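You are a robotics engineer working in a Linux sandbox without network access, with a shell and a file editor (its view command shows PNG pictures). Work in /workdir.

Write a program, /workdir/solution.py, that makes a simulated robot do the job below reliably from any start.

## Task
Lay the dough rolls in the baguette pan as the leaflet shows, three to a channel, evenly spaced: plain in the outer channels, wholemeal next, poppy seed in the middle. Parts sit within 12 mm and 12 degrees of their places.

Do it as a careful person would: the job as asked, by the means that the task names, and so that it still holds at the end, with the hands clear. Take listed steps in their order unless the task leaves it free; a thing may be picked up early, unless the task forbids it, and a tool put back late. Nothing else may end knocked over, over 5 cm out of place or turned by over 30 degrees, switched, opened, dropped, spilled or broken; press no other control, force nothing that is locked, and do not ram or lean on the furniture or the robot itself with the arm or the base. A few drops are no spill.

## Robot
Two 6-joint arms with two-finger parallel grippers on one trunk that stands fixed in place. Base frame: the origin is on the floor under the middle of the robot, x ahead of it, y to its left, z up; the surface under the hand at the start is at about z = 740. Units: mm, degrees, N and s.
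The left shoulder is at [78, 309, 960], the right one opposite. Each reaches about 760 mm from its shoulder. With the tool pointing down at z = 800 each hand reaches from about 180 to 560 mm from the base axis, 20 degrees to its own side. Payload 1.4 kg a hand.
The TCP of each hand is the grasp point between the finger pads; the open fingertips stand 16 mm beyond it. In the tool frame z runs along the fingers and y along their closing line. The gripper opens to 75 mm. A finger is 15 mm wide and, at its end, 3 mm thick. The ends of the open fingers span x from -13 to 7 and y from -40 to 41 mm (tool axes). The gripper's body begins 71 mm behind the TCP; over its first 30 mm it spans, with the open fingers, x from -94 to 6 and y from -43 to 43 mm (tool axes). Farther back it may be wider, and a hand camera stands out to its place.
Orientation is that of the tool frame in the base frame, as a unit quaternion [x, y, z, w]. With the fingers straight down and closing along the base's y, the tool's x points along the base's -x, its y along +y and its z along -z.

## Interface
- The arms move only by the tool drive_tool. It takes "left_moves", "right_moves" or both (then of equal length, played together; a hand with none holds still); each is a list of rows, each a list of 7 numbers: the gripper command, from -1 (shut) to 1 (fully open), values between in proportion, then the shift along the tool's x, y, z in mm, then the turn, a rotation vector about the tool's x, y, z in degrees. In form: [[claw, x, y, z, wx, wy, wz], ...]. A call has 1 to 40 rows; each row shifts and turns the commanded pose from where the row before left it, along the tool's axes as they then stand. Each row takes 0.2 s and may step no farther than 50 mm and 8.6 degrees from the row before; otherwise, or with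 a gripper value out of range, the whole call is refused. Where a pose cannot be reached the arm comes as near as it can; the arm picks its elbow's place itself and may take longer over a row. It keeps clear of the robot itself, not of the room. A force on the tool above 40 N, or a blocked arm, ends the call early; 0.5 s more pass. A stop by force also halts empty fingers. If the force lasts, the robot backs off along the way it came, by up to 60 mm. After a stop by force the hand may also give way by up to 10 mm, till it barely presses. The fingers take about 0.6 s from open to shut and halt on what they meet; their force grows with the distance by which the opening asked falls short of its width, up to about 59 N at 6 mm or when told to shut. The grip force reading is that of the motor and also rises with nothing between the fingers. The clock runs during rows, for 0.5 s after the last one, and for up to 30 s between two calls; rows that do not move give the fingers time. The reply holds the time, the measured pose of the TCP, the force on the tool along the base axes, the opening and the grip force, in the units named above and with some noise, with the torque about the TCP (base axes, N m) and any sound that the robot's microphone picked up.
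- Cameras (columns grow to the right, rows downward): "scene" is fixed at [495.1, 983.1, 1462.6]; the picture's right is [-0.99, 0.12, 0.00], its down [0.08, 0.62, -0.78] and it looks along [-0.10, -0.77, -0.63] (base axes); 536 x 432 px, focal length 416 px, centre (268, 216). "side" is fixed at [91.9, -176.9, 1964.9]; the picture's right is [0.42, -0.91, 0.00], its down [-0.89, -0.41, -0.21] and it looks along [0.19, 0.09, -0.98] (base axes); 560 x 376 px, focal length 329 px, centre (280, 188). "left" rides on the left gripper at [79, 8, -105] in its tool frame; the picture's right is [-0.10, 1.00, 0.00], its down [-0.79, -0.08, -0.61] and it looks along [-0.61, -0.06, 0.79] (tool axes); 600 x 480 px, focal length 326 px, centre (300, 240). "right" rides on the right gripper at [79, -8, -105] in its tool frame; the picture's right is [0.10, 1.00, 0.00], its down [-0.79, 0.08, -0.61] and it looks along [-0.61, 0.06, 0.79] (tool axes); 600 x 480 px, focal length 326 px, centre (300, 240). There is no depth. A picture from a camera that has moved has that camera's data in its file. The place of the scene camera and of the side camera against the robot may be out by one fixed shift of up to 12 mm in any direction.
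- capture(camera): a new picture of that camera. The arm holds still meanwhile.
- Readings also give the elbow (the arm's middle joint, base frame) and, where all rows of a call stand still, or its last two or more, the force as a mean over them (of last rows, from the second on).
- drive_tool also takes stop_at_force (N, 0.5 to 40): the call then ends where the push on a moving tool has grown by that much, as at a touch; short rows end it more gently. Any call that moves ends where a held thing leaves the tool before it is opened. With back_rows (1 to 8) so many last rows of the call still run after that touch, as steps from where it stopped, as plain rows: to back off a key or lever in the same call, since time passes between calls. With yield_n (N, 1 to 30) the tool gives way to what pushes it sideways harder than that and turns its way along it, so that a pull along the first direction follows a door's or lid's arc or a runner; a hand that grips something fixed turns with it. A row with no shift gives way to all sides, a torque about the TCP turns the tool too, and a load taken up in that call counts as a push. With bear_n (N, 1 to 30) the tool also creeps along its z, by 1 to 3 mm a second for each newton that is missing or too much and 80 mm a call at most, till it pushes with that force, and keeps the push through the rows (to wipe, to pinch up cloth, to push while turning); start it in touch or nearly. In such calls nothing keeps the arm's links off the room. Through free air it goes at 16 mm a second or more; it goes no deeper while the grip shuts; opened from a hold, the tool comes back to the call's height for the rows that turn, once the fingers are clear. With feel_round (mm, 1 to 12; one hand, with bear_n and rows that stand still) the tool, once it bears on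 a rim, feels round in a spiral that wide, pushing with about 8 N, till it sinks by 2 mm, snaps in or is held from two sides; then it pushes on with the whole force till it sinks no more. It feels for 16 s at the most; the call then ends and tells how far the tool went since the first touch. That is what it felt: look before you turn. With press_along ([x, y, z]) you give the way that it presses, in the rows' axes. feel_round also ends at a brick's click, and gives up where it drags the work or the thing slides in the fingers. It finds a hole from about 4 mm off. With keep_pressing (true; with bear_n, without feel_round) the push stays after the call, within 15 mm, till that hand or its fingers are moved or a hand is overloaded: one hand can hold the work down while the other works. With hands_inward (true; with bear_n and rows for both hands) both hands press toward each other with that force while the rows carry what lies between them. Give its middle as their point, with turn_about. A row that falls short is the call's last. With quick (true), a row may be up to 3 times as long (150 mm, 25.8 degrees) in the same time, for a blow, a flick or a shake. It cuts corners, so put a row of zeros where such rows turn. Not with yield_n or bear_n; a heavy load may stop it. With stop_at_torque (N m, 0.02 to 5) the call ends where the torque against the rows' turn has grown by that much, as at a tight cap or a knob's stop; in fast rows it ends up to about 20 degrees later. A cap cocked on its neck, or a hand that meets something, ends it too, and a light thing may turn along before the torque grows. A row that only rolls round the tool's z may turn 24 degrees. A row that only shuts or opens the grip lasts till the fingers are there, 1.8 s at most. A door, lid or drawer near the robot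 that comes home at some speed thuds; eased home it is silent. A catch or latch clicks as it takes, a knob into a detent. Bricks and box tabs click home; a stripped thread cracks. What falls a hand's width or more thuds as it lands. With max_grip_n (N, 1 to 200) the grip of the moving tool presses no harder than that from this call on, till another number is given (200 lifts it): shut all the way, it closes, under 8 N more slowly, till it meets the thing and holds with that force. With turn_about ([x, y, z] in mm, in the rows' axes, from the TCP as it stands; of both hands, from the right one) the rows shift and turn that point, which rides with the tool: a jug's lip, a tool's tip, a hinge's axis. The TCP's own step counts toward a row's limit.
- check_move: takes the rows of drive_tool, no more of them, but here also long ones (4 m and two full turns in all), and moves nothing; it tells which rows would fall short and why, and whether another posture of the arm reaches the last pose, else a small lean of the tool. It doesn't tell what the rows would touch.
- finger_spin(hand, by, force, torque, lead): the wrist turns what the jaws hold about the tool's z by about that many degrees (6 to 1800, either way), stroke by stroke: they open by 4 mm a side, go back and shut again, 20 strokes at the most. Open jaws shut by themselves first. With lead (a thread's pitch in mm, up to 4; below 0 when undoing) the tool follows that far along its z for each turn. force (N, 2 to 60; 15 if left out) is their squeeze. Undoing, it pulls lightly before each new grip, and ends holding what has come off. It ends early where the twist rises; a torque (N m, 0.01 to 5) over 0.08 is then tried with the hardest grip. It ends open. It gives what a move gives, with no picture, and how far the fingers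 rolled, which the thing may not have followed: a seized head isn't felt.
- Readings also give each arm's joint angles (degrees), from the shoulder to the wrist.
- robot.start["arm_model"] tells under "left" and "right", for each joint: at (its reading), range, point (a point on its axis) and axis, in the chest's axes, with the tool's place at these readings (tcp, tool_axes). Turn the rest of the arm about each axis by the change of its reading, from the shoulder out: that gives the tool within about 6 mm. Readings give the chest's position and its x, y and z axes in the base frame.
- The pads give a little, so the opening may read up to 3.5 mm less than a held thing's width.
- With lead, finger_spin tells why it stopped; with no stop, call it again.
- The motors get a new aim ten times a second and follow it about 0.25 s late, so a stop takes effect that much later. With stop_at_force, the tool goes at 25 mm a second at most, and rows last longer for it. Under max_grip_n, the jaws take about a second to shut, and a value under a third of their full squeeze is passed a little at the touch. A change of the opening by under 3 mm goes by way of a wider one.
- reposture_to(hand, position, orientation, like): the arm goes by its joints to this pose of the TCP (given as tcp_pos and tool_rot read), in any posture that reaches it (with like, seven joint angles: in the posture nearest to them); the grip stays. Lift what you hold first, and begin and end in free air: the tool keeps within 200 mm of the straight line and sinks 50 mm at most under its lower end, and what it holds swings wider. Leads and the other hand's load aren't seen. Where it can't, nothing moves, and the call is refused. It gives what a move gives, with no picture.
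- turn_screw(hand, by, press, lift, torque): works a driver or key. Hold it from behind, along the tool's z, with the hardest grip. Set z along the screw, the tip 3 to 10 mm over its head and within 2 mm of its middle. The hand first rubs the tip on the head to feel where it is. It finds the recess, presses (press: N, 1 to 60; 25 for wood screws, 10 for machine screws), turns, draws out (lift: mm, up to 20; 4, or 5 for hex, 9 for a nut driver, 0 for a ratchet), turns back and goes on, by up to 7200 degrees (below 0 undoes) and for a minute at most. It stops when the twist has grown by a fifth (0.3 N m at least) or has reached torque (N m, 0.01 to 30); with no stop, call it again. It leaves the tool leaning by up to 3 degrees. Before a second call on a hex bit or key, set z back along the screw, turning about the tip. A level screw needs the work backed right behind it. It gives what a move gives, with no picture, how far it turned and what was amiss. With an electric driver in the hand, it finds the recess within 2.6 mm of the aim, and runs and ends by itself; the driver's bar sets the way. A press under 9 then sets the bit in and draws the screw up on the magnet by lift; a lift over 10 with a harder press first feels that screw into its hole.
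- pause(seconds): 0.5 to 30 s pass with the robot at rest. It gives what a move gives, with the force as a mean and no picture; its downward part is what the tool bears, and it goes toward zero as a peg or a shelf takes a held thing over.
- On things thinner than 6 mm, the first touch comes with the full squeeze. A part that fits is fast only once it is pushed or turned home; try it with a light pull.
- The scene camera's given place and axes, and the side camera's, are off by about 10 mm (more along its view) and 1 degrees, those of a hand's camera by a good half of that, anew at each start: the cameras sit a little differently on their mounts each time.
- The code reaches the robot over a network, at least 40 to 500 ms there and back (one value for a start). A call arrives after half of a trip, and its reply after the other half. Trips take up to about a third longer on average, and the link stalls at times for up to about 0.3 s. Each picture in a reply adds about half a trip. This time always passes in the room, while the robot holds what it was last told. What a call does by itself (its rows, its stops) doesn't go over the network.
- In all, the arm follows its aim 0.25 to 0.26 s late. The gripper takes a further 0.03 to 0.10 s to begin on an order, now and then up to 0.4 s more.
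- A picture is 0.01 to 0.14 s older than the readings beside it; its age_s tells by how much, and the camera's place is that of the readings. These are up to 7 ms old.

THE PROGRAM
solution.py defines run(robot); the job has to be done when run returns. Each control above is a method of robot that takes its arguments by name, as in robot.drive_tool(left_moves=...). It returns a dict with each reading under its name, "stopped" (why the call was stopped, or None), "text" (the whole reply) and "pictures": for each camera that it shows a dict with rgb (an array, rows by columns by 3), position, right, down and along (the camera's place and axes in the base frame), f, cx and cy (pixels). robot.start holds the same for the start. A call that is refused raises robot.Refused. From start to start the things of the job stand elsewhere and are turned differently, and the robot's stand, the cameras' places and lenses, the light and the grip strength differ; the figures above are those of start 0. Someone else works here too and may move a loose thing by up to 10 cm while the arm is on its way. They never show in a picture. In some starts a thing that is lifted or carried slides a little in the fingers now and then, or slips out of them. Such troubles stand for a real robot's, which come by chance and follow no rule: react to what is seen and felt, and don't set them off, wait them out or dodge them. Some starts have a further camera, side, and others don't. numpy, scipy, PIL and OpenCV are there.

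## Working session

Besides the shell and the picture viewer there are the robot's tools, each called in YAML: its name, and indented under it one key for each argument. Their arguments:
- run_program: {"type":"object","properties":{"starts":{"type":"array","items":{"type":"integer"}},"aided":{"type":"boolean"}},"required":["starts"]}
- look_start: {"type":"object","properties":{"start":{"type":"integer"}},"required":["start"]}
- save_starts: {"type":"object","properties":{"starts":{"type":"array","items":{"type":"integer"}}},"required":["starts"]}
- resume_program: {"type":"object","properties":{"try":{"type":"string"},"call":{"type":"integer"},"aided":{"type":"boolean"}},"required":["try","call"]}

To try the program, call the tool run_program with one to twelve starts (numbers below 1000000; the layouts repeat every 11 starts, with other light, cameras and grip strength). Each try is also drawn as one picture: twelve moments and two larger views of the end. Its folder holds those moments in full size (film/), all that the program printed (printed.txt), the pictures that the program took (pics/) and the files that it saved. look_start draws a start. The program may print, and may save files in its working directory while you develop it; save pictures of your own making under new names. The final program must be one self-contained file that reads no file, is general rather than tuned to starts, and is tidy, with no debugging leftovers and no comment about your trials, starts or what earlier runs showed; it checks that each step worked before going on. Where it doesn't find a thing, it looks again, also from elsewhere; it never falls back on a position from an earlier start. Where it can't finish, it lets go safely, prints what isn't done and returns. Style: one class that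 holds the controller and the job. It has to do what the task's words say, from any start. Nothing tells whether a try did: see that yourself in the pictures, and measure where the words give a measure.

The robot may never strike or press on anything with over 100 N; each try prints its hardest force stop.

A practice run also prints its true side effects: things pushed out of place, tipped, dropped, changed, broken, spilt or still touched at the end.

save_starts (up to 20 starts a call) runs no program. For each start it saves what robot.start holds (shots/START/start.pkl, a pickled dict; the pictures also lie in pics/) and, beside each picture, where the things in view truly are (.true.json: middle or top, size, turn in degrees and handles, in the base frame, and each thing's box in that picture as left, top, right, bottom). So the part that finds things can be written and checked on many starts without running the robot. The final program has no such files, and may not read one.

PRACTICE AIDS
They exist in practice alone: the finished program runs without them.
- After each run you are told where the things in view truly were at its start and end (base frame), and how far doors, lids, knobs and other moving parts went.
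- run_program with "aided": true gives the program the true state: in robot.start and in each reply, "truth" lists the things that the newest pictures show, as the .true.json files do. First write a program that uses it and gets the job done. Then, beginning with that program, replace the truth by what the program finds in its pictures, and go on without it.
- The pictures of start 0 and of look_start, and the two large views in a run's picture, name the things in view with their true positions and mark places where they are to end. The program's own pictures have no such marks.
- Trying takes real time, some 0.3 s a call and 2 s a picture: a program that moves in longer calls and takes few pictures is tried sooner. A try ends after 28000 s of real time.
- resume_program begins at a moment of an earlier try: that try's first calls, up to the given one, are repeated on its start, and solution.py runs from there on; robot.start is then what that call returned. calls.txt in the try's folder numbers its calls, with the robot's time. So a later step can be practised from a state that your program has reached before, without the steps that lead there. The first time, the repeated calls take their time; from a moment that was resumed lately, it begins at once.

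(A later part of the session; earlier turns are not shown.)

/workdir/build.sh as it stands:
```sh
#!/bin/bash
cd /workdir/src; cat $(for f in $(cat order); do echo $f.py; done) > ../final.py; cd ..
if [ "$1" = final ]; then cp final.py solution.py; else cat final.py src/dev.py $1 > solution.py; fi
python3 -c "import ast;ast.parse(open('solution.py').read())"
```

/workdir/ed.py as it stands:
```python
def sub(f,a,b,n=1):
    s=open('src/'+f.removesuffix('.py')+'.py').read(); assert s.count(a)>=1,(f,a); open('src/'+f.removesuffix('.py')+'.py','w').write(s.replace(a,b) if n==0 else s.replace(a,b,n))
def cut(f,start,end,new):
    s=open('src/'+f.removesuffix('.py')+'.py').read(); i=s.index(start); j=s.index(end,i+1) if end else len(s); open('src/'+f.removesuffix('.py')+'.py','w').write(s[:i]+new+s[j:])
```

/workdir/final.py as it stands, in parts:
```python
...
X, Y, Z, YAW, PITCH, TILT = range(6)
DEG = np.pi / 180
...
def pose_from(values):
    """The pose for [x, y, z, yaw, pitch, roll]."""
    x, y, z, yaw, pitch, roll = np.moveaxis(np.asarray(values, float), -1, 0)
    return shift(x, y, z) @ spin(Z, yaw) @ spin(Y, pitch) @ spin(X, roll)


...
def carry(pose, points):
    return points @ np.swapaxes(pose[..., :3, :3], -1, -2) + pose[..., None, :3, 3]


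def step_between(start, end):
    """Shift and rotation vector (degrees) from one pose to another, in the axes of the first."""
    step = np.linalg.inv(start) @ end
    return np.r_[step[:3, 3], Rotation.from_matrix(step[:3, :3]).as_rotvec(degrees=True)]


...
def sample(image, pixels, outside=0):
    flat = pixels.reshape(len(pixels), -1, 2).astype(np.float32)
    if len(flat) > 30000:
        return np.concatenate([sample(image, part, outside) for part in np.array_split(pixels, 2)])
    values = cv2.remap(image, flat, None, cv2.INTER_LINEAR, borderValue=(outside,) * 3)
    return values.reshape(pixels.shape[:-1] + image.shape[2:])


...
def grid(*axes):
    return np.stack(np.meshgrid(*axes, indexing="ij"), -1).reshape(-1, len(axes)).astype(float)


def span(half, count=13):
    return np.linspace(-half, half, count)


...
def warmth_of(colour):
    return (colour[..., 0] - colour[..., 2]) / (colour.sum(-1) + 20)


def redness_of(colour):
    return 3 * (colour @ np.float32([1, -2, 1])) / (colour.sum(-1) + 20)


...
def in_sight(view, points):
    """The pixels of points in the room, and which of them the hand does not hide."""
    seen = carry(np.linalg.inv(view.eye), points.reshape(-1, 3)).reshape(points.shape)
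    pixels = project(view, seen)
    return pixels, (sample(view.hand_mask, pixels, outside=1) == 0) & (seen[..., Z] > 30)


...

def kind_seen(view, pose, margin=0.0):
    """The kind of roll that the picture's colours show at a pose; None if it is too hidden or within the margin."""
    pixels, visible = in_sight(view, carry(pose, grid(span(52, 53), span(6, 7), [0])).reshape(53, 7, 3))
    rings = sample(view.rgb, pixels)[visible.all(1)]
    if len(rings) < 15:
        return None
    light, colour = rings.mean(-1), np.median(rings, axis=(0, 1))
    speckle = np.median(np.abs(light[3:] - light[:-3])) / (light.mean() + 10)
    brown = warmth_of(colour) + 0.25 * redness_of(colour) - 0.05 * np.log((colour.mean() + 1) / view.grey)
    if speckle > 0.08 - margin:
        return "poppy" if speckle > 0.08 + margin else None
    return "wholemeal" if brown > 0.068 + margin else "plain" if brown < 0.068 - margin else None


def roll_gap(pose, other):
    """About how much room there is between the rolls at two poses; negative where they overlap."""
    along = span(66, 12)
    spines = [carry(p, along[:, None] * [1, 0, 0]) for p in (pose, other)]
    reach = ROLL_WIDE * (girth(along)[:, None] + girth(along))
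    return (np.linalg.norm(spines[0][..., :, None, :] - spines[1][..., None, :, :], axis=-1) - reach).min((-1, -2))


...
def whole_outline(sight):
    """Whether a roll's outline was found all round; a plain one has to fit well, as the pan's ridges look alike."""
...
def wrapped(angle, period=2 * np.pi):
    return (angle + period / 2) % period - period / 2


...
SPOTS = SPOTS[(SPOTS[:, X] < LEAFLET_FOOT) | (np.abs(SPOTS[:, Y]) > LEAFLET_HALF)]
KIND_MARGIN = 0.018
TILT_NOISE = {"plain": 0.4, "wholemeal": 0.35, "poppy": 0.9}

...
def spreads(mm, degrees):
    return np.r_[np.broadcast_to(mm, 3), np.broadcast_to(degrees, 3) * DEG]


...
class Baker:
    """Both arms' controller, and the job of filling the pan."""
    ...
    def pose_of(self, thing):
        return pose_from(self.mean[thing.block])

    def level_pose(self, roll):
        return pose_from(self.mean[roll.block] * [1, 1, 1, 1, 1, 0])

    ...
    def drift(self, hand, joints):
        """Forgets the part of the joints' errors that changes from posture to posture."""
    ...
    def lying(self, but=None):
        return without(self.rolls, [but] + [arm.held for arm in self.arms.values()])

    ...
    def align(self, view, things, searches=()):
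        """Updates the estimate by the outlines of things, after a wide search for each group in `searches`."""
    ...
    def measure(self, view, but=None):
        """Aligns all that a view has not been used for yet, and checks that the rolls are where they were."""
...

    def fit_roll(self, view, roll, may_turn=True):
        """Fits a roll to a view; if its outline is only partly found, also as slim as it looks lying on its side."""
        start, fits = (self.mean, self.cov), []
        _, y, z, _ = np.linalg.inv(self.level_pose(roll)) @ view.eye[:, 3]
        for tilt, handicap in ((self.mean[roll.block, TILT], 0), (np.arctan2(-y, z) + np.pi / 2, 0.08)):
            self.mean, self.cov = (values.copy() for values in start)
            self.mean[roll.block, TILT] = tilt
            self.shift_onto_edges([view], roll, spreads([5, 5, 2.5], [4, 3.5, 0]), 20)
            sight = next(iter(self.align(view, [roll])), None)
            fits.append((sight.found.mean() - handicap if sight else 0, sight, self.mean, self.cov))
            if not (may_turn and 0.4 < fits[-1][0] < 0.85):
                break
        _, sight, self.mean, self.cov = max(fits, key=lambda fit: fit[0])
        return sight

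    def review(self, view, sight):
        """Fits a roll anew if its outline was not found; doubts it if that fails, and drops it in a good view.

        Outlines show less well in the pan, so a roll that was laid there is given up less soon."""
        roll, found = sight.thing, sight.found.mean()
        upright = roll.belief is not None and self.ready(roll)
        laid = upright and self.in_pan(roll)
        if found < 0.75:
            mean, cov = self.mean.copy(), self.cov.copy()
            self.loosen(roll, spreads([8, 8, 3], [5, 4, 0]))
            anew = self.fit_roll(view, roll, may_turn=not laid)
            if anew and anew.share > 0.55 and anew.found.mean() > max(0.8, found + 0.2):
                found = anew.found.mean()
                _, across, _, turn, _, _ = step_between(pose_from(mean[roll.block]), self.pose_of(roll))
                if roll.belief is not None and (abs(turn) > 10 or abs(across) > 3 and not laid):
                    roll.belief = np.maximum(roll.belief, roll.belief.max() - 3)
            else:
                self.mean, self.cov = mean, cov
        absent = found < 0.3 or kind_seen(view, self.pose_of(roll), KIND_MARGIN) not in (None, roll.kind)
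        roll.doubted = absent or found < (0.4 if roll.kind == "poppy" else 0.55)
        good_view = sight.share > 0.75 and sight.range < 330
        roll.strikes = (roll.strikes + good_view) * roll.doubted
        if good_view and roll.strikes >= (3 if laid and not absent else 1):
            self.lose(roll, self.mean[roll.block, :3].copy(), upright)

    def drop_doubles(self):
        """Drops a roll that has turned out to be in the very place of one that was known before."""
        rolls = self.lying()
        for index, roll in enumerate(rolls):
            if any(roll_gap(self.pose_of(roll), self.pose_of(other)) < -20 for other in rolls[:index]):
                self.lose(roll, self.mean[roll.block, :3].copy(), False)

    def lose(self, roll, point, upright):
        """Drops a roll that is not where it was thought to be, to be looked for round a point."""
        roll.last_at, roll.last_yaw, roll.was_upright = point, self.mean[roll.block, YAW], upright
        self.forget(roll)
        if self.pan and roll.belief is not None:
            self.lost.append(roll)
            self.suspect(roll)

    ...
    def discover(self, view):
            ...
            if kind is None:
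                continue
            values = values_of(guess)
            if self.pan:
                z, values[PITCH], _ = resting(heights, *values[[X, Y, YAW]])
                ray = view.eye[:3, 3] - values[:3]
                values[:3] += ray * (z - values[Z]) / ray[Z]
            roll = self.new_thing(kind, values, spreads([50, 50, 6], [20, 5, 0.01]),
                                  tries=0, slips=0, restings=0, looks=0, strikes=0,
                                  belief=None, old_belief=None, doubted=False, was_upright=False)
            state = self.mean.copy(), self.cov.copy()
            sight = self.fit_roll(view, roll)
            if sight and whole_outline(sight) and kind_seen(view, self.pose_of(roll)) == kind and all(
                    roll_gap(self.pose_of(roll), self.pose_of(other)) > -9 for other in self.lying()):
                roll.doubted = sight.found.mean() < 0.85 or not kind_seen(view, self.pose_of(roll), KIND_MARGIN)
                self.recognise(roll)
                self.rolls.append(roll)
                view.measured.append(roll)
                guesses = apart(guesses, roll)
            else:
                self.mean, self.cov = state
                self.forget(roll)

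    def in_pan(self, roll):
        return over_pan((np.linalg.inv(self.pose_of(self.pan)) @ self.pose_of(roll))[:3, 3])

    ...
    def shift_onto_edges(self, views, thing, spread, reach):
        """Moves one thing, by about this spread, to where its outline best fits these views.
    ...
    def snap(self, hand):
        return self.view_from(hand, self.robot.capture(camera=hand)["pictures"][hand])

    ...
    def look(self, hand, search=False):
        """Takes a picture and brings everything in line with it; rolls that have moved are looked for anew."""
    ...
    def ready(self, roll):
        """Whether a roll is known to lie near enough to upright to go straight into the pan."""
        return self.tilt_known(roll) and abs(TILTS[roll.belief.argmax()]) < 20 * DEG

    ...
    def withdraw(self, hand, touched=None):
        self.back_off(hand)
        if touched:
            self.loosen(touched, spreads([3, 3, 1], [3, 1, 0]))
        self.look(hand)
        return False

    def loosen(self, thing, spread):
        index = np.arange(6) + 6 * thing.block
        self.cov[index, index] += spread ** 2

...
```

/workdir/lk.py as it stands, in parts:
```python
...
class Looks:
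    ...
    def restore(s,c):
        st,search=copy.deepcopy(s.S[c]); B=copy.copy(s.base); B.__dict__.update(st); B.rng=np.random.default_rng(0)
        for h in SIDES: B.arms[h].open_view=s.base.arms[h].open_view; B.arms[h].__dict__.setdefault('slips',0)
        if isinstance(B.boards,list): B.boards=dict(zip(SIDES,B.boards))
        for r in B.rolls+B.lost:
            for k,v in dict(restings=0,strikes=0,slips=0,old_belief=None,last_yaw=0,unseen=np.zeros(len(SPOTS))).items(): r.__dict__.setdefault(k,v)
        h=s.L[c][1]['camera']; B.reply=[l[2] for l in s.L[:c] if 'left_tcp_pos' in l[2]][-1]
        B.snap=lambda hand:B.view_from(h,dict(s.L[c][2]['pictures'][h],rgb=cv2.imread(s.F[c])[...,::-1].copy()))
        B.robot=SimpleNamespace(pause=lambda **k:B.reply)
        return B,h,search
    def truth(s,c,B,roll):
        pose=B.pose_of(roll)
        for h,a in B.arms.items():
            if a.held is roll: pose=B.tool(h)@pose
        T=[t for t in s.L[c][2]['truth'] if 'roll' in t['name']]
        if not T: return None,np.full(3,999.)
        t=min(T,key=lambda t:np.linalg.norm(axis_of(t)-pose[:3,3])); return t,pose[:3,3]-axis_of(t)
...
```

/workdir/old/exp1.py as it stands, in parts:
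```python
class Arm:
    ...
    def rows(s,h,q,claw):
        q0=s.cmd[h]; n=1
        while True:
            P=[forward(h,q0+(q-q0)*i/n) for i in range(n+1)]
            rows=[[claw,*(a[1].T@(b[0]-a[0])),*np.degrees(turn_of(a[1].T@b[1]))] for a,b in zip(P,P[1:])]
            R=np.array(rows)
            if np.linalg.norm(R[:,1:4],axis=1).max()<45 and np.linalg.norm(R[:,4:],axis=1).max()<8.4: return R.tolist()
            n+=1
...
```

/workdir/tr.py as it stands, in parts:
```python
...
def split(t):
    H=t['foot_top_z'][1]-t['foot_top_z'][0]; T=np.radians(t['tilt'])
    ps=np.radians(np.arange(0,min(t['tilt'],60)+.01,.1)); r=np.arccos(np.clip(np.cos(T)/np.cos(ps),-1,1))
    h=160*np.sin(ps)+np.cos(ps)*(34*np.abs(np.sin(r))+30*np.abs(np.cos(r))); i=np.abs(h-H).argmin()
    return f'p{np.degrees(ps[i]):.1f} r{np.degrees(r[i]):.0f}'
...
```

```bash
cd /workdir && cp -r src old/src13 && cat > e48.py <<'E'
from ed import *
cut('c2','    def fit_roll(','    def drop_doubles(','''    def fit_roll(self, view, roll, may_turn=True):
        """Fits a roll to a view; if its outline is only partly found, also as slim as it looks lying on its side."""
        start, fits = (self.mean, self.cov), []
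        _, y, z, _ = np.linalg.inv(self.level_pose(roll)) @ view.eye[:, 3]
        for tilt, handicap in ((self.mean[roll.block, TILT], 0), (np.arctan2(-y, z) + np.pi / 2, 0.08)):
            self.mean, self.cov = (values.copy() for values in start)
            self.mean[roll.block, TILT] = tilt
            self.shift_onto_edges([view], roll, spreads([5, 5, 2.5], [4, 3.5, 0]), 20)
            sight = next(iter(self.align(view, [roll])), None)
            fits.append((sight.found.mean() - handicap if sight else 0, sight, self.mean, self.cov))
            if not (may_turn and 0.4 < fits[-1][0] < 0.85):
                break
        _, sight, self.mean, self.cov = max(fits, key=lambda fit: fit[0])
        return sight

    def refit(self, view, sight, laid):
        """Seeks a roll's outline near where it was not found, then farther off; returns the share found in the end."""
        roll, found, mean, cov = sight.thing, sight.found.mean(), self.mean.copy(), self.cov.copy()
        for wide in (False,) if laid else (False, True):
            self.loosen(roll, spreads([8, 8, 3], [5, 4, 0]) * (1 + wide))
            if wide:
                reach = int(np.clip(30 * view.focal / sight.range, 25, 70))
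                self.shift_onto_edges([view], roll, spreads([11, 11, 0], [11, 0, 0]), reach)
            anew = self.fit_roll(view, roll, may_turn=not laid)
            if anew and anew.share > (0.55 if laid else 0.4) and anew.found.mean() > max(0.8, found + 0.2) and (
                    not wide or self.stands_out(view, anew)):
                _, across, _, turn, _, _ = step_between(pose_from(mean[roll.block]), self.pose_of(roll))
                if roll.belief is not None and (abs(turn) > 10 or abs(across) > 3 and not laid):
                    roll.belief = np.maximum(roll.belief, roll.belief.max() - 3)
                return anew.found.mean()
            self.mean, self.cov = mean.copy(), cov.copy()
        return found

    def stands_out(self, view, sight):
        """Whether an outline is that of a roll of the right kind, and of no other that is known."""
        roll, pose = sight.thing, self.pose_of(sight.thing)
        return kind_seen(view, pose) == roll.kind and all(
            roll_gap(pose, self.pose_of(other)) > -9 for other in self.lying(but=roll))

    def review(self, view, sight):
        """Fits a roll anew if its outline was not found; doubts it if that fails, and drops it in a good view.

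        Outlines show less well in the pan, so a roll that was laid there is given up less soon."""
        roll, found = sight.thing, sight.found.mean()
        upright = roll.belief is not None and self.ready(roll)
        laid = upright and self.in_pan(roll)
        if found < 0.75:
            found = self.refit(view, sight, laid)
        kind = kind_seen(view, self.pose_of(roll), sure=True)
        if kind:
            roll.votes = min(roll.votes + 1, 4) if kind == roll.kind else roll.votes - 3
        absent = found < 0.3 or roll.votes < 0 and kind not in (None, roll.kind)
        roll.doubted = absent or found < (0.4 if roll.kind == "poppy" else 0.55)
        good_view = sight.share > 0.75 and sight.range < 330
        roll.strikes = (roll.strikes + good_view) * roll.doubted
        if good_view and roll.strikes >= (3 if laid and not absent else 1):
            self.lose(roll, self.mean[roll.block, :3].copy(), upright)

''')
sub('c2','''            if sight and whole_outline(sight) and kind_seen(view, self.pose_of(roll)) == kind and all(
                    roll_gap(self.pose_of(roll), self.pose_of(other)) > -9 for other in self.lying()):
                roll.doubted = sight.found.mean() < 0.85 or not kind_seen(view, self.pose_of(roll), KIND_MARGIN)''','''            if sight and whole_outline(sight) and self.stands_out(view, sight):
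                roll.doubted = sight.found.mean() < 0.85 or not kind_seen(view, self.pose_of(roll), sure=True)''')
sub('c2','looks=0, strikes=0,','looks=0, strikes=0, votes=0,')
cut('find','def kind_seen(','def roll_gap(','''def kind_seen(view, pose, sure=False):
    """The kind of roll that the picture's colours show at a pose; None if it is too hidden or, if asked, not sure.

    Seen from low down, a roll is in shade or reflects the light."""
    pixels, visible = in_sight(view, carry(pose, grid(span(52, 53), span(6, 7), [0])).reshape(53, 7, 3))
    rings, ray = sample(view.rgb, pixels)[visible.all(1)], (view.eye - pose)[:3, 3]
    if len(rings) < 15 or sure and ray[Z] < 0.62 * np.linalg.norm(ray):
        return None
    light, colour, margin = rings.mean(-1), np.median(rings, axis=(0, 1)), 0.018 * sure
    speckle = np.median(np.abs(light[3:] - light[:-3])) / (light.mean() + 10)
    brown = warmth_of(colour) + 0.25 * redness_of(colour) - 0.05 * np.log((colour.mean() + 1) / view.grey)
    if speckle > 0.08 - margin:
        return "poppy" if speckle > 0.08 + margin else None
    return "wholemeal" if brown > 0.068 + margin else "plain" if brown < 0.068 - margin else None


''')
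sub('find','KIND_MARGIN = 0.018\n','')
sub('c6','''        if touched:
            self.loosen(touched, spreads([3, 3, 1], [3, 1, 0]))
        self.look(hand)
        return False''','''        if touched:
            self.loosen(touched, spreads([5, 5, 1], [5, 1, 0]))
        self.look(hand)
        if touched:
            touched.doubted, touched.looks = True, 0
        return False''')
E
python3 e48.py && ./build.sh && sed -i 's/dict(restings=0,strikes=0,/dict(restings=0,votes=2,strikes=0,/' lk.py && cat off.py && cat > rf.py <<'E'
exec(open('lk.py').read())
from multiprocessing import Pool
def one(run):
    K=Looks(run); rows=[]
    for c in sorted(K.S):
        if c>=len(K.L) or K.L[c][0]!='capture': continue
        if len(sys.argv)>2 and str(c) not in sys.argv[2:]: continue
        B,h,search=K.restore(c); v=B.snap(h); B.drift(h,v.joints)
        def spy(view,sight,laid,B=B,c=c):
            r=sight.thing; t,e0=K.truth(c,B,r); y0=wrapped(B.mean[r.block,YAW]-t['yaw']*DEG,np.pi)/DEG if t else 0; n=[0]; fr=Baker.fit_roll
            def cnt(*a,**k): n[0]+=1; s=fr(B,*a,**k); n.append(s); return s
            B.fit_roll=cnt
            f=Baker.refit(B,view,sight,laid); t,e1=K.truth(c,B,r); y1=wrapped(B.mean[r.block,YAW]-t['yaw']*DEG,np.pi)/DEG if t else 0
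            rows.append(dict(run=run,c=c,kind=r.kind,laid=laid,f0=sight.found.mean(),f1=f,e0=e0,e1=e1,y0=y0,y1=y1,n=n[0],share=sight.share,range=sight.range,last=(n[-1].found.mean(),n[-1].share) if n[-1] else (0,0)))
            return f
        B.refit=spy; B.measure(v)
    return rows
def show(r): print(r['run'],r['c'],r['kind'][:2],'laid' if r['laid'] else '','n',r['n'],'f%.2f->%.2f'%(r['f0'],r['f1']),'sh%.2f r%.0f'%(r['share'],r['range']),r['e0'].round(),'y%.0f'%r['y0'],'->',r['e1'].round(),'y%.0f'%r['y1'],'last %.2f %.2f'%r['last'])
if __name__=='__main__':
    runs=[p.split('/')[1] for p in sorted(glob.glob(f'runs/{sys.argv[1]}*/snaps.pkl'))]
    with Pool(2) as p: R=sum(p.map(one,runs,1),[])
    pickle.dump(R,open('rf.pkl','wb'))
    for r in R:
        if len(sys.argv)>2 or r['f1']>r['f0'] and (r['n']==2 or r['share']<0.55): show(r)
    print(len(R))
E
python3 rf.py 036_start18 255 257 259 265 267 269 271 278 280 507
```

```text
import pickle,sys,time,glob,os
os.environ['OMP_NUM_THREADS']=os.environ['OPENBLAS_NUM_THREADS']='1'
exec(''.join(open(f'src/{f}.py').read() for f in open('src/order').read().split()))
from mos import mosaic
np.set_printoptions(precision=1,suppress=True,linewidth=190)
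def shots(run):
    L=pickle.load(open(run+'/log.pkl','rb')); B=Baker(SimpleNamespace(start=L[0][2])); out=[]; note=None
    for n,k,r in L:
        if 'left_tcp_pos' in r: B.reply=r
        if n=='note': note=k
        if n=='capture' and k['camera'] in SIDES:
            v=B.view_from(k['camera'],r['pictures'][k['camera']]); v.note=note; v.reply=B.reply; out.append(v)
    return B,out
def draw(v,sights,K=1):
    im=np.clip((v.rgb[...,::-1]/255)**.75*270,0,255).astype(np.uint8); im=cv2.resize(im,None,fx=K,fy=K).copy()
    for s in sights:
        for p,ok in zip(s.pixels[:,2],s.found): cv2.circle(im,tuple(np.round((p+.5)*K-.5).astype(int).tolist()),1,(0,255,0) if ok else (0,0,255),-1)
    return im
def kind_of(t): return [k for k in KINDS if k in t['name']][0]
def axis_of(t):
    return np.array(t['centre'],float)-[0,0,1.7*np.cos(t['tilt']*DEG)]
def show(B,v,K=1):
    S=B.sight(v,[v.fingers,*B.things()])
    for s in S:
        m,st=nearest_edges(edge_scores(v,s.thing.kind,s.pixels,s.normals,7),1.5); s.found=(np.abs(m)<1.5)&(st>.45)
    return draw(v,S,K)
036_start18 255 po  n 1 f0.51->1.00 sh0.54 r216 [-2. -8.  1.] y-15 -> [-1. -2. -0.] y-3 last 1.00 0.49
036_start18 257 po  n 1 f0.61->1.00 sh0.49 r197 [-3. -8.  1.] y-15 -> [-3.  1. -1.] y-2 last 1.00 0.42
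036_start18 259 po  n 2 f0.64->0.64 sh0.40 r150 [-3. -8.  1.] y-15 -> [-3. -8.  1.] y-15 last 1.00 0.33
036_start18 265 po  n 2 f0.18->0.18 sh0.48 r195 [-13. -10.   1.] y-16 -> [-13. -10.   1.] y-16 last 1.00 0.37
036_start18 267 po  n 2 f0.56->1.00 sh1.00 r270 [-13.  -9.   1.] y-16 -> [-2.  1.  3.] y1 last 1.00 0.91
036_start18 269 po  n 2 f0.39->1.00 sh0.49 r209 [-13.  -9.   1.] y-16 -> [-1.  1. -0.] y-1 last 1.00 0.40
036_start18 271 po  n 2 f0.39->0.39 sh0.49 r171 [-13.  -9.   1.] y-16 -> [-13.  -9.   1.] y-16 last 1.00 0.40
036_start18 278 po  n 2 f0.35->1.00 sh0.54 r218 [-14. -10.   1.] y-15 -> [ 1. -2.  1.] y-2 last 1.00 0.47
036_start18 280 po  n 2 f0.43->1.00 sh1.00 r311 [-13. -10.   1.] y-15 -> [-1.  1.  2.] y-1 last 1.00 1.00
036_start18 507 po  n 2 f0.54->1.00 sh1.00 r315 [-14. -10.   1.] y-16 -> [ 3. -2.  5.] y-2 last 1.00 1.00
10
```

```bash
cd /workdir && cat > e49.py <<'E'
from ed import *
sub('c2','''            if anew and anew.share > (0.55 if laid else 0.4) and anew.found.mean() > max(0.8, found + 0.2) and (
                    not wide or self.stands_out(view, anew)):
''','''            share, now = (anew.share, anew.found.mean()) if anew else (0, 0)
            enough = max(np.interp(share, [0.3, 0.55], [0.94, 0.8]), found + 0.2)
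            if share > (0.55 if laid else 0.3) and now > enough and (not wide or self.stands_out(view, roll)):
''')
sub('c2','                return anew.found.mean()\n','                return now\n')
sub('c2','''    def stands_out(self, view, sight):
        """Whether an outline is that of a roll of the right kind, and of no other that is known."""
        roll, pose = sight.thing, self.pose_of(sight.thing)
''','''    def stands_out(self, view, roll):
        """Whether a view shows a roll of the right kind where this one has been fitted, and no other that is known."""
        pose = self.pose_of(roll)
''')
sub('c2','self.stands_out(view, sight)','self.stands_out(view, roll)')
E
python3 e49.py && ./build.sh && ls runs/*/snaps.pkl && time timeout 570 python3 rf.py 036
```

```text
runs/023_start1/snaps.pkl
runs/023_start3/snaps.pkl
runs/025_start12/snaps.pkl
runs/025_start17/snaps.pkl
runs/025_start19/snaps.pkl
runs/025_start21/snaps.pkl
runs/029_start29/snaps.pkl
runs/029_start32/snaps.pkl
runs/031_start0/snaps.pkl
runs/031_start1/snaps.pkl
runs/031_start10/snaps.pkl
runs/031_start5/snaps.pkl
runs/031_start7/snaps.pkl
runs/031_start8/snaps.pkl
runs/036_start18/snaps.pkl
runs/036_start21/snaps.pkl
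runs/036_start34/snaps.pkl
036_start18 129 po  n 2 f0.69->0.94 sh0.56 r284 [-2. -2. -1.] y-1 -> [-5. -4.  3.] y-1 last 0.94 0.54
036_start18 139 po  n 1 f0.38->0.96 sh0.38 r277 [-2. -2. -1.] y-1 -> [ 0. -3. -0.] y-0 last 0.96 0.34
036_start18 246 po  n 1 f0.70->0.93 sh0.48 r168 [-2. -2. -0.] y-1 -> [-1. -0. -1.] y0 last 0.93 0.47
036_start18 255 po  n 1 f0.51->1.00 sh0.54 r216 [-2. -8.  1.] y-15 -> [-1. -2. -0.] y-3 last 1.00 0.49
036_start18 257 po  n 1 f0.61->1.00 sh0.49 r197 [-3. -8.  1.] y-15 -> [-3.  1. -1.] y-2 last 1.00 0.42
036_start18 259 po  n 1 f0.64->1.00 sh0.40 r150 [-3. -8.  1.] y-15 -> [-1.  1. -2.] y-2 last 1.00 0.34
036_start18 265 po  n 2 f0.18->1.00 sh0.48 r195 [-13. -10.   1.] y-16 -> [-1.  2.  1.] y-1 last 1.00 0.37
036_start18 267 po  n 2 f0.56->1.00 sh1.00 r270 [-13.  -9.   1.] y-16 -> [-2.  1.  3.] y1 last 1.00 0.91
036_start18 269 po  n 2 f0.39->1.00 sh0.49 r209 [-13.  -9.   1.] y-16 -> [-1.  1. -0.] y-1 last 1.00 0.40
036_start18 271 po  n 2 f0.39->1.00 sh0.49 r171 [-13.  -9.   1.] y-16 -> [-0.  1. -0.] y-1 last 1.00 0.40
036_start18 278 po  n 2 f0.35->1.00 sh0.54 r218 [-14. -10.   1.] y-15 -> [ 1. -2.  1.] y-2 last 1.00 0.47
036_start18 280 po  n 2 f0.43->1.00 sh1.00 r311 [-13. -10.   1.] y-15 -> [-1.  1.  2.] y-1 last 1.00 1.00
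036_start18 324 pl  n 2 f0.67->0.90 sh0.91 r305 [-1. -2. -0.] y0 -> [-7. -1.  1.] y-5 last 0.90 0.89
036_start18 494 po  n 2 f0.37->0.97 sh0.43 r200 [-12. -10.   1.] y-16 -> [ 1. -0.  1.] y-1 last 0.97 0.36
036_start18 496 po  n 2 f0.48->1.00 sh0.44 r162 [-12. -10.   1.] y-15 -> [1. 1. 1.] y-1 last 1.00 0.34
036_start18 505 po  n 2 f0.28->0.97 sh0.44 r203 [-14. -10.   0.] y-16 -> [2. 0. 3.] y-1 last 0.97 0.35
036_start18 507 po  n 2 f0.54->1.00 sh1.00 r315 [-14. -10.   1.] y-16 -> [ 3. -2.  5.] y-2 last 1.00 1.00
036_start18 509 po  n 2 f0.35->1.00 sh0.51 r210 [-14. -10.   1.] y-16 -> [ 3. -3. -1.] y-2 last 1.00 0.45
036_start18 511 po  n 2 f0.26->1.00 sh0.47 r169 [-14. -10.   1.] y-16 -> [ 2.  2. -0.] y-2 last 1.00 0.39
036_start18 517 po  n 2 f0.19->1.00 sh0.52 r216 [-15. -10.   1.] y-16 -> [ 4. -2.  1.] y-2 last 1.00 0.44
036_start18 519 po  n 2 f0.42->1.00 sh1.00 r308 [-15. -10.   1.] y-16 -> [ 2. -2.  5.] y-2 last 1.00 1.00
036_start18 521 po  n 2 f0.22->0.97 sh0.45 r202 [-15. -10.   0.] y-16 -> [-1. -1. -2.] y-1 last 0.97 0.37
036_start18 523 po  n 2 f0.25->1.00 sh0.46 r167 [-15. -10.   1.] y-16 -> [-0. -0. -2.] y-1 last 1.00 0.37
036_start18 529 po  n 2 f0.19->1.00 sh0.46 r206 [-15. -10.   1.] y-16 -> [-1.  1.  0.] y-1 last 1.00 0.36
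036_start18 531 po  n 2 f0.20->0.97 sh0.49 r214 [-15. -10.   1.] y-17 -> [ 0.  1. -1.] y-2 last 0.97 0.41
036_start18 533 po  n 2 f0.27->1.00 sh0.49 r171 [-15. -10.   1.] y-17 -> [-0.  2. -2.] y-2 last 1.00 0.41
036_start18 540 po  n 2 f0.18->1.00 sh0.54 r213 [-14. -10.   1.] y-16 -> [ 1. -1. -0.] y-2 last 1.00 0.46
036_start18 542 po  n 2 f0.20->1.00 sh0.56 r199 [-13. -10.   1.] y-17 -> [ 1. -0.  1.] y-1 last 1.00 0.46
036_start18 544 po  n 2 f0.21->1.00 sh0.48 r156 [-14. -10.   1.] y-17 -> [-0.  1. -1.] y-2 last 1.00 0.38
036_start18 550 po  n 2 f0.25->1.00 sh0.53 r198 [-13. -10.   1.] y-16 -> [-1.  2.  1.] y-1 last 1.00 0.41
036_start18 552 po  n 2 f0.23->1.00 sh0.51 r193 [-13. -10.   1.] y-17 -> [-0.  0. -1.] y-1 last 1.00 0.41
036_start18 554 po  n 2 f0.26->1.00 sh0.48 r157 [-13. -10.   1.] y-17 -> [ 0.  1. -1.] y-1 last 1.00 0.38
036_start18 560 po  n 2 f0.27->1.00 sh0.54 r193 [-13. -11.   1.] y-23 -> [-3.  2. -1.] y-1 last 1.00 0.42
036_start18 562 po  n 2 f0.30->1.00 sh0.53 r198 [-13. -11.   1.] y-22 -> [-3.  2. -1.] y-1 last 1.00 0.41
036_start18 564 po  n 2 f0.28->1.00 sh0.54 r157 [-13. -11.   1.] y-22 -> [-2.  2. -2.] y-1 last 1.00 0.41
036_start18 570 po  n 2 f0.25->1.00 sh0.53 r199 [-12. -11.   1.] y-22 -> [-2.  3.  0.] y-1 last 1.00 0.42
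036_start18 572 po  n 2 f0.10->1.00 sh0.53 r199 [-12. -11.   1.] y-22 -> [-1.  2.  1.] y-2 last 1.00 0.42
036_start18 574 po  n 2 f0.20->1.00 sh0.52 r156 [-11. -12.   1.] y-22 -> [-3.  1. -4.] y-2 last 1.00 0.42
036_start18 580 po  n 2 f0.25->1.00 sh0.53 r198 [ -8. -12.   1.] y-22 -> [-4.  3. -1.] y-1 last 1.00 0.41
036_start18 582 po  n 2 f0.20->0.97 sh0.68 r205 [-10. -12.   1.] y-23 -> [-3.  0. -3.] y-1 last 0.97 0.59
036_start18 584 po  n 2 f0.26->1.00 sh0.63 r155 [ -9. -11.   1.] y-23 -> [-2. -3. -4.] y-1 last 1.00 0.51
036_start18 613 po  n 2 f0.28->1.00 sh0.72 r207 [ -8. -15.   2.] y-35 -> [ 2. -2.  2.] y-1 last 1.00 0.61
036_start21 41 wh  n 1 f0.62->0.92 sh0.52 r315 [ 0. -4. -1.] y2 -> [ 2. -2.  0.] y5 last 0.92 0.48
036_start21 49 wh  n 2 f0.45->0.90 sh0.43 r312 [ 0. -4. -1.] y3 -> [ 3. -2. -1.] y7 last 0.90 0.40
036_start21 254 po  n 2 f0.70->0.91 sh1.00 r171 [-2. -0.  0.] y0 -> [-1.  0. -0.] y1 last 0.91 1.00
036_start21 402 wh  n 1 f0.50->1.00 sh0.39 r334 [ 0. -3. -0.] y2 -> [ 1.  2. -1.] y4 last 1.00 0.39
036_start21 408 wh  n 1 f0.70->1.00 sh0.32 r311 [ 2.  4. -1.] y2 -> [ 1.  3. -1.] y2 last 1.00 0.32
036_start21 417 wh  n 2 f0.69->1.00 sh0.36 r302 [ 2.  4. -1.] y2 -> [18.  7. -6.] y1 last 1.00 0.39
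036_start21 431 po  n 2 f0.60->0.87 sh1.00 r184 [-2.  2. -2.] y0 -> [ 4. -1. -7.] y-0 last 0.87 1.00
036_start21 533 wh  n 1 f0.60->0.90 sh0.46 r247 [-0.  3. -0.] y0 -> [-4.  2.  1.] y1 last 0.90 0.48
036_start21 535 wh  n 1 f0.57->0.89 sh0.46 r207 [-0.  3. -0.] y-0 -> [-2.  2. -0.] y1 last 0.89 0.45
036_start21 543 wh  n 1 f0.69->0.97 sh0.48 r245 [-0.  3. -0.] y-0 -> [-0. -1. -0.] y-0 last 0.97 0.51
036_start34 514 pl  n 2 f0.57->0.82 sh1.00 r190 [-1.  1.  0.] y-2 -> [-7.  1.  0.] y-2 last 0.82 0.97
191
real	1m9.845s
user	1m47.967s
sys	0m0.588s
```

```bash
cd /workdir && cat > e50.py <<'E'
from ed import *
sub('c2','for wide in (False,) if laid else (False, True):','for wide in (False,) if laid or found > 0.6 else (False, True):')
sub('c2','enough = max(np.interp(share, [0.3, 0.55], [0.94, 0.8]), found + 0.2)','enough = max(np.interp(share, [0.3, 0.55], [0.94, 0.8]), found + 0.2, 0.88 * wide)')
E
python3 e50.py && ./build.sh && time timeout 570 python3 rf.py '0[23][159]'
```

```text
025_start17 144 wh  n 1 f0.62->1.00 sh0.32 r232 [3. 1. 1.] y3 -> [-1.  0.  2.] y3 last 1.00 0.33
025_start17 149 wh  n 1 f0.54->0.96 sh0.41 r263 [3. 1. 1.] y3 -> [0. 1. 2.] y3 last 0.96 0.41
025_start17 282 pl  n 1 f0.14->1.00 sh0.54 r328 [ 8. -0.  0.] y-0 -> [ 3. -0.  0.] y0 last 1.00 0.54
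025_start19 45 wh  n 1 f0.57->0.87 sh0.49 r233 [ 2.  0. -2.] y2 -> [ 6.  1. -4.] y2 last 0.87 0.47
025_start19 274 wh  n 2 f0.40->1.00 sh0.61 r190 [-1.  6. -0.] y-6 -> [-1. -3.  8.] y2 last 1.00 0.65
025_start19 278 po laid n 1 f0.61->0.90 sh0.49 r370 [-2.  1. -4.] y-1 -> [-2. -5. -3.] y-0 last 0.90 0.58
025_start21 233 wh  n 1 f0.72->1.00 sh0.31 r262 [ 1.  0. -2.] y-0 -> [ 1.  0. -1.] y-0 last 1.00 0.31
025_start21 244 wh  n 1 f0.71->1.00 sh0.53 r333 [ 1.  0. -2.] y0 -> [ 2.  2. -1.] y0 last 1.00 0.51
025_start21 248 wh  n 1 f0.53->1.00 sh0.43 r316 [ 1.  1. -2.] y0 -> [ 3.  3. -1.] y0 last 1.00 0.43
025_start21 258 wh  n 1 f0.65->1.00 sh0.46 r314 [ 1.  1. -2.] y0 -> [ 2.  1. -1.] y-0 last 1.00 0.48
025_start21 268 wh  n 1 f0.38->0.96 sh0.45 r219 [ 9. -1.  0.] y1 -> [ 0. -0. -1.] y-0 last 0.96 0.39
025_start21 274 wh  n 1 f0.55->0.95 sh0.50 r365 [ 1.  1. -1.] y0 -> [ 1.  1. -3.] y0 last 0.95 0.50
025_start21 283 wh  n 1 f0.50->0.95 sh0.44 r363 [ 1.  1. -1.] y0 -> [ 3.  1. -2.] y-0 last 0.95 0.45
029_start32 223 po  n 2 f0.41->1.00 sh1.00 r215 [8. 8. 3.] y-2 -> [ 7.  1. -3.] y0 last 1.00 0.91
029_start32 223 wh  n 1 f0.74->0.96 sh0.38 r315 [ 2.  2. -0.] y1 -> [2. 2. 0.] y1 last 0.96 0.38
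029_start32 232 wh  n 1 f0.71->1.00 sh0.42 r320 [ 2.  2. -0.] y1 -> [1. 2. 0.] y1 last 1.00 0.44
029_start32 361 wh  n 2 f0.44->0.91 sh1.00 r235 [-9.  3. -1.] y15 -> [0. 5. 3.] y1 last 0.91 1.00
031_start1 132 po  n 1 f0.67->0.90 sh0.46 r212 [ 0. -5.  0.] y-1 -> [-0. -4.  0.] y-1 last 0.90 0.45
031_start10 139 po  n 2 f0.50->0.91 sh1.00 r387 [ 0. -2.  0.] y-1 -> [ 3. -3. -2.] y-0 last 0.91 1.00
031_start10 186 wh  n 2 f0.29->1.00 sh0.81 r165 [ 26. -21.   0.] y-1 -> [ 2. -3.  1.] y-0 last 1.00 0.62
031_start10 234 po  n 2 f0.54->1.00 sh1.00 r245 [ 2. -3.  2.] y-1 -> [ 5. -8. -4.] y1 last 1.00 1.00
031_start10 392 po  n 2 f0.39->1.00 sh0.77 r205 [-15.  -3.  -2.] y2 -> [3. 2. 0.] y3 last 1.00 0.85
031_start10 394 wh  n 1 f0.19->0.97 sh0.42 r241 [-2. -1. -0.] y1 -> [ 0.  0. -1.] y1 last 0.97 0.44
031_start5 208 pl  n 1 f0.71->0.98 sh0.53 r174 [4. 2. 0.] y0 -> [3. 0. 2.] y-1 last 0.98 0.53
031_start5 212 wh  n 1 f0.53->0.91 sh0.42 r204 [ 3.  0. -0.] y0 -> [ 4. -0. -1.] y-0 last 0.91 0.44
031_start7 127 po  n 2 f0.19->0.94 sh0.45 r201 [-17.  -2.   0.] y-13 -> [-3.  5.  7.] y-1 last 0.94 0.37
031_start7 129 po  n 2 f0.12->0.95 sh0.95 r295 [-16.  -2.   0.] y-14 -> [-2.  1.  7.] y-1 last 0.95 0.88
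031_start7 201 pl  n 2 f0.09->0.92 sh1.00 r211 [20. -1. -0.] y-0 -> [-5. -2.  9.] y-2 last 0.92 0.95
366
real	1m57.977s
user	3m46.488s
sys	0m1.155s
```

```bash
cd /workdir && cat > e51.py <<'E'
from ed import *
sub('c2','''            self.loosen(roll, spreads([8, 8, 3], [5, 4, 0]) * (1 + wide))
            if wide:
''','''            self.loosen(roll, spreads([8, 8, 3], [5, 4, 0]))
            if wide:
                self.loosen(roll, spreads([14, 14, 0], [9, 0, 0]))
''')
E
python3 e51.py && ./build.sh && python3 rf.py 036_start18 255 265 267 507 613
```

```text
036_start18 255 po  n 1 f0.51->1.00 sh0.54 r216 [-2. -8.  1.] y-15 -> [-1. -2. -0.] y-3 last 1.00 0.49
036_start18 265 po  n 2 f0.18->1.00 sh0.48 r195 [-13. -10.   1.] y-16 -> [-1.  2.  1.] y-1 last 1.00 0.37
036_start18 267 po  n 2 f0.56->1.00 sh1.00 r270 [-13.  -9.   1.] y-16 -> [-1.  2.  1.] y-1 last 1.00 0.93
036_start18 507 po  n 2 f0.54->1.00 sh1.00 r315 [-14. -10.   1.] y-16 -> [ 4. -2.  2.] y-2 last 1.00 1.00
036_start18 613 po  n 2 f0.28->1.00 sh0.72 r207 [ -8. -15.   2.] y-35 -> [ 2. -1.  2.] y-2 last 1.00 0.61
5
```

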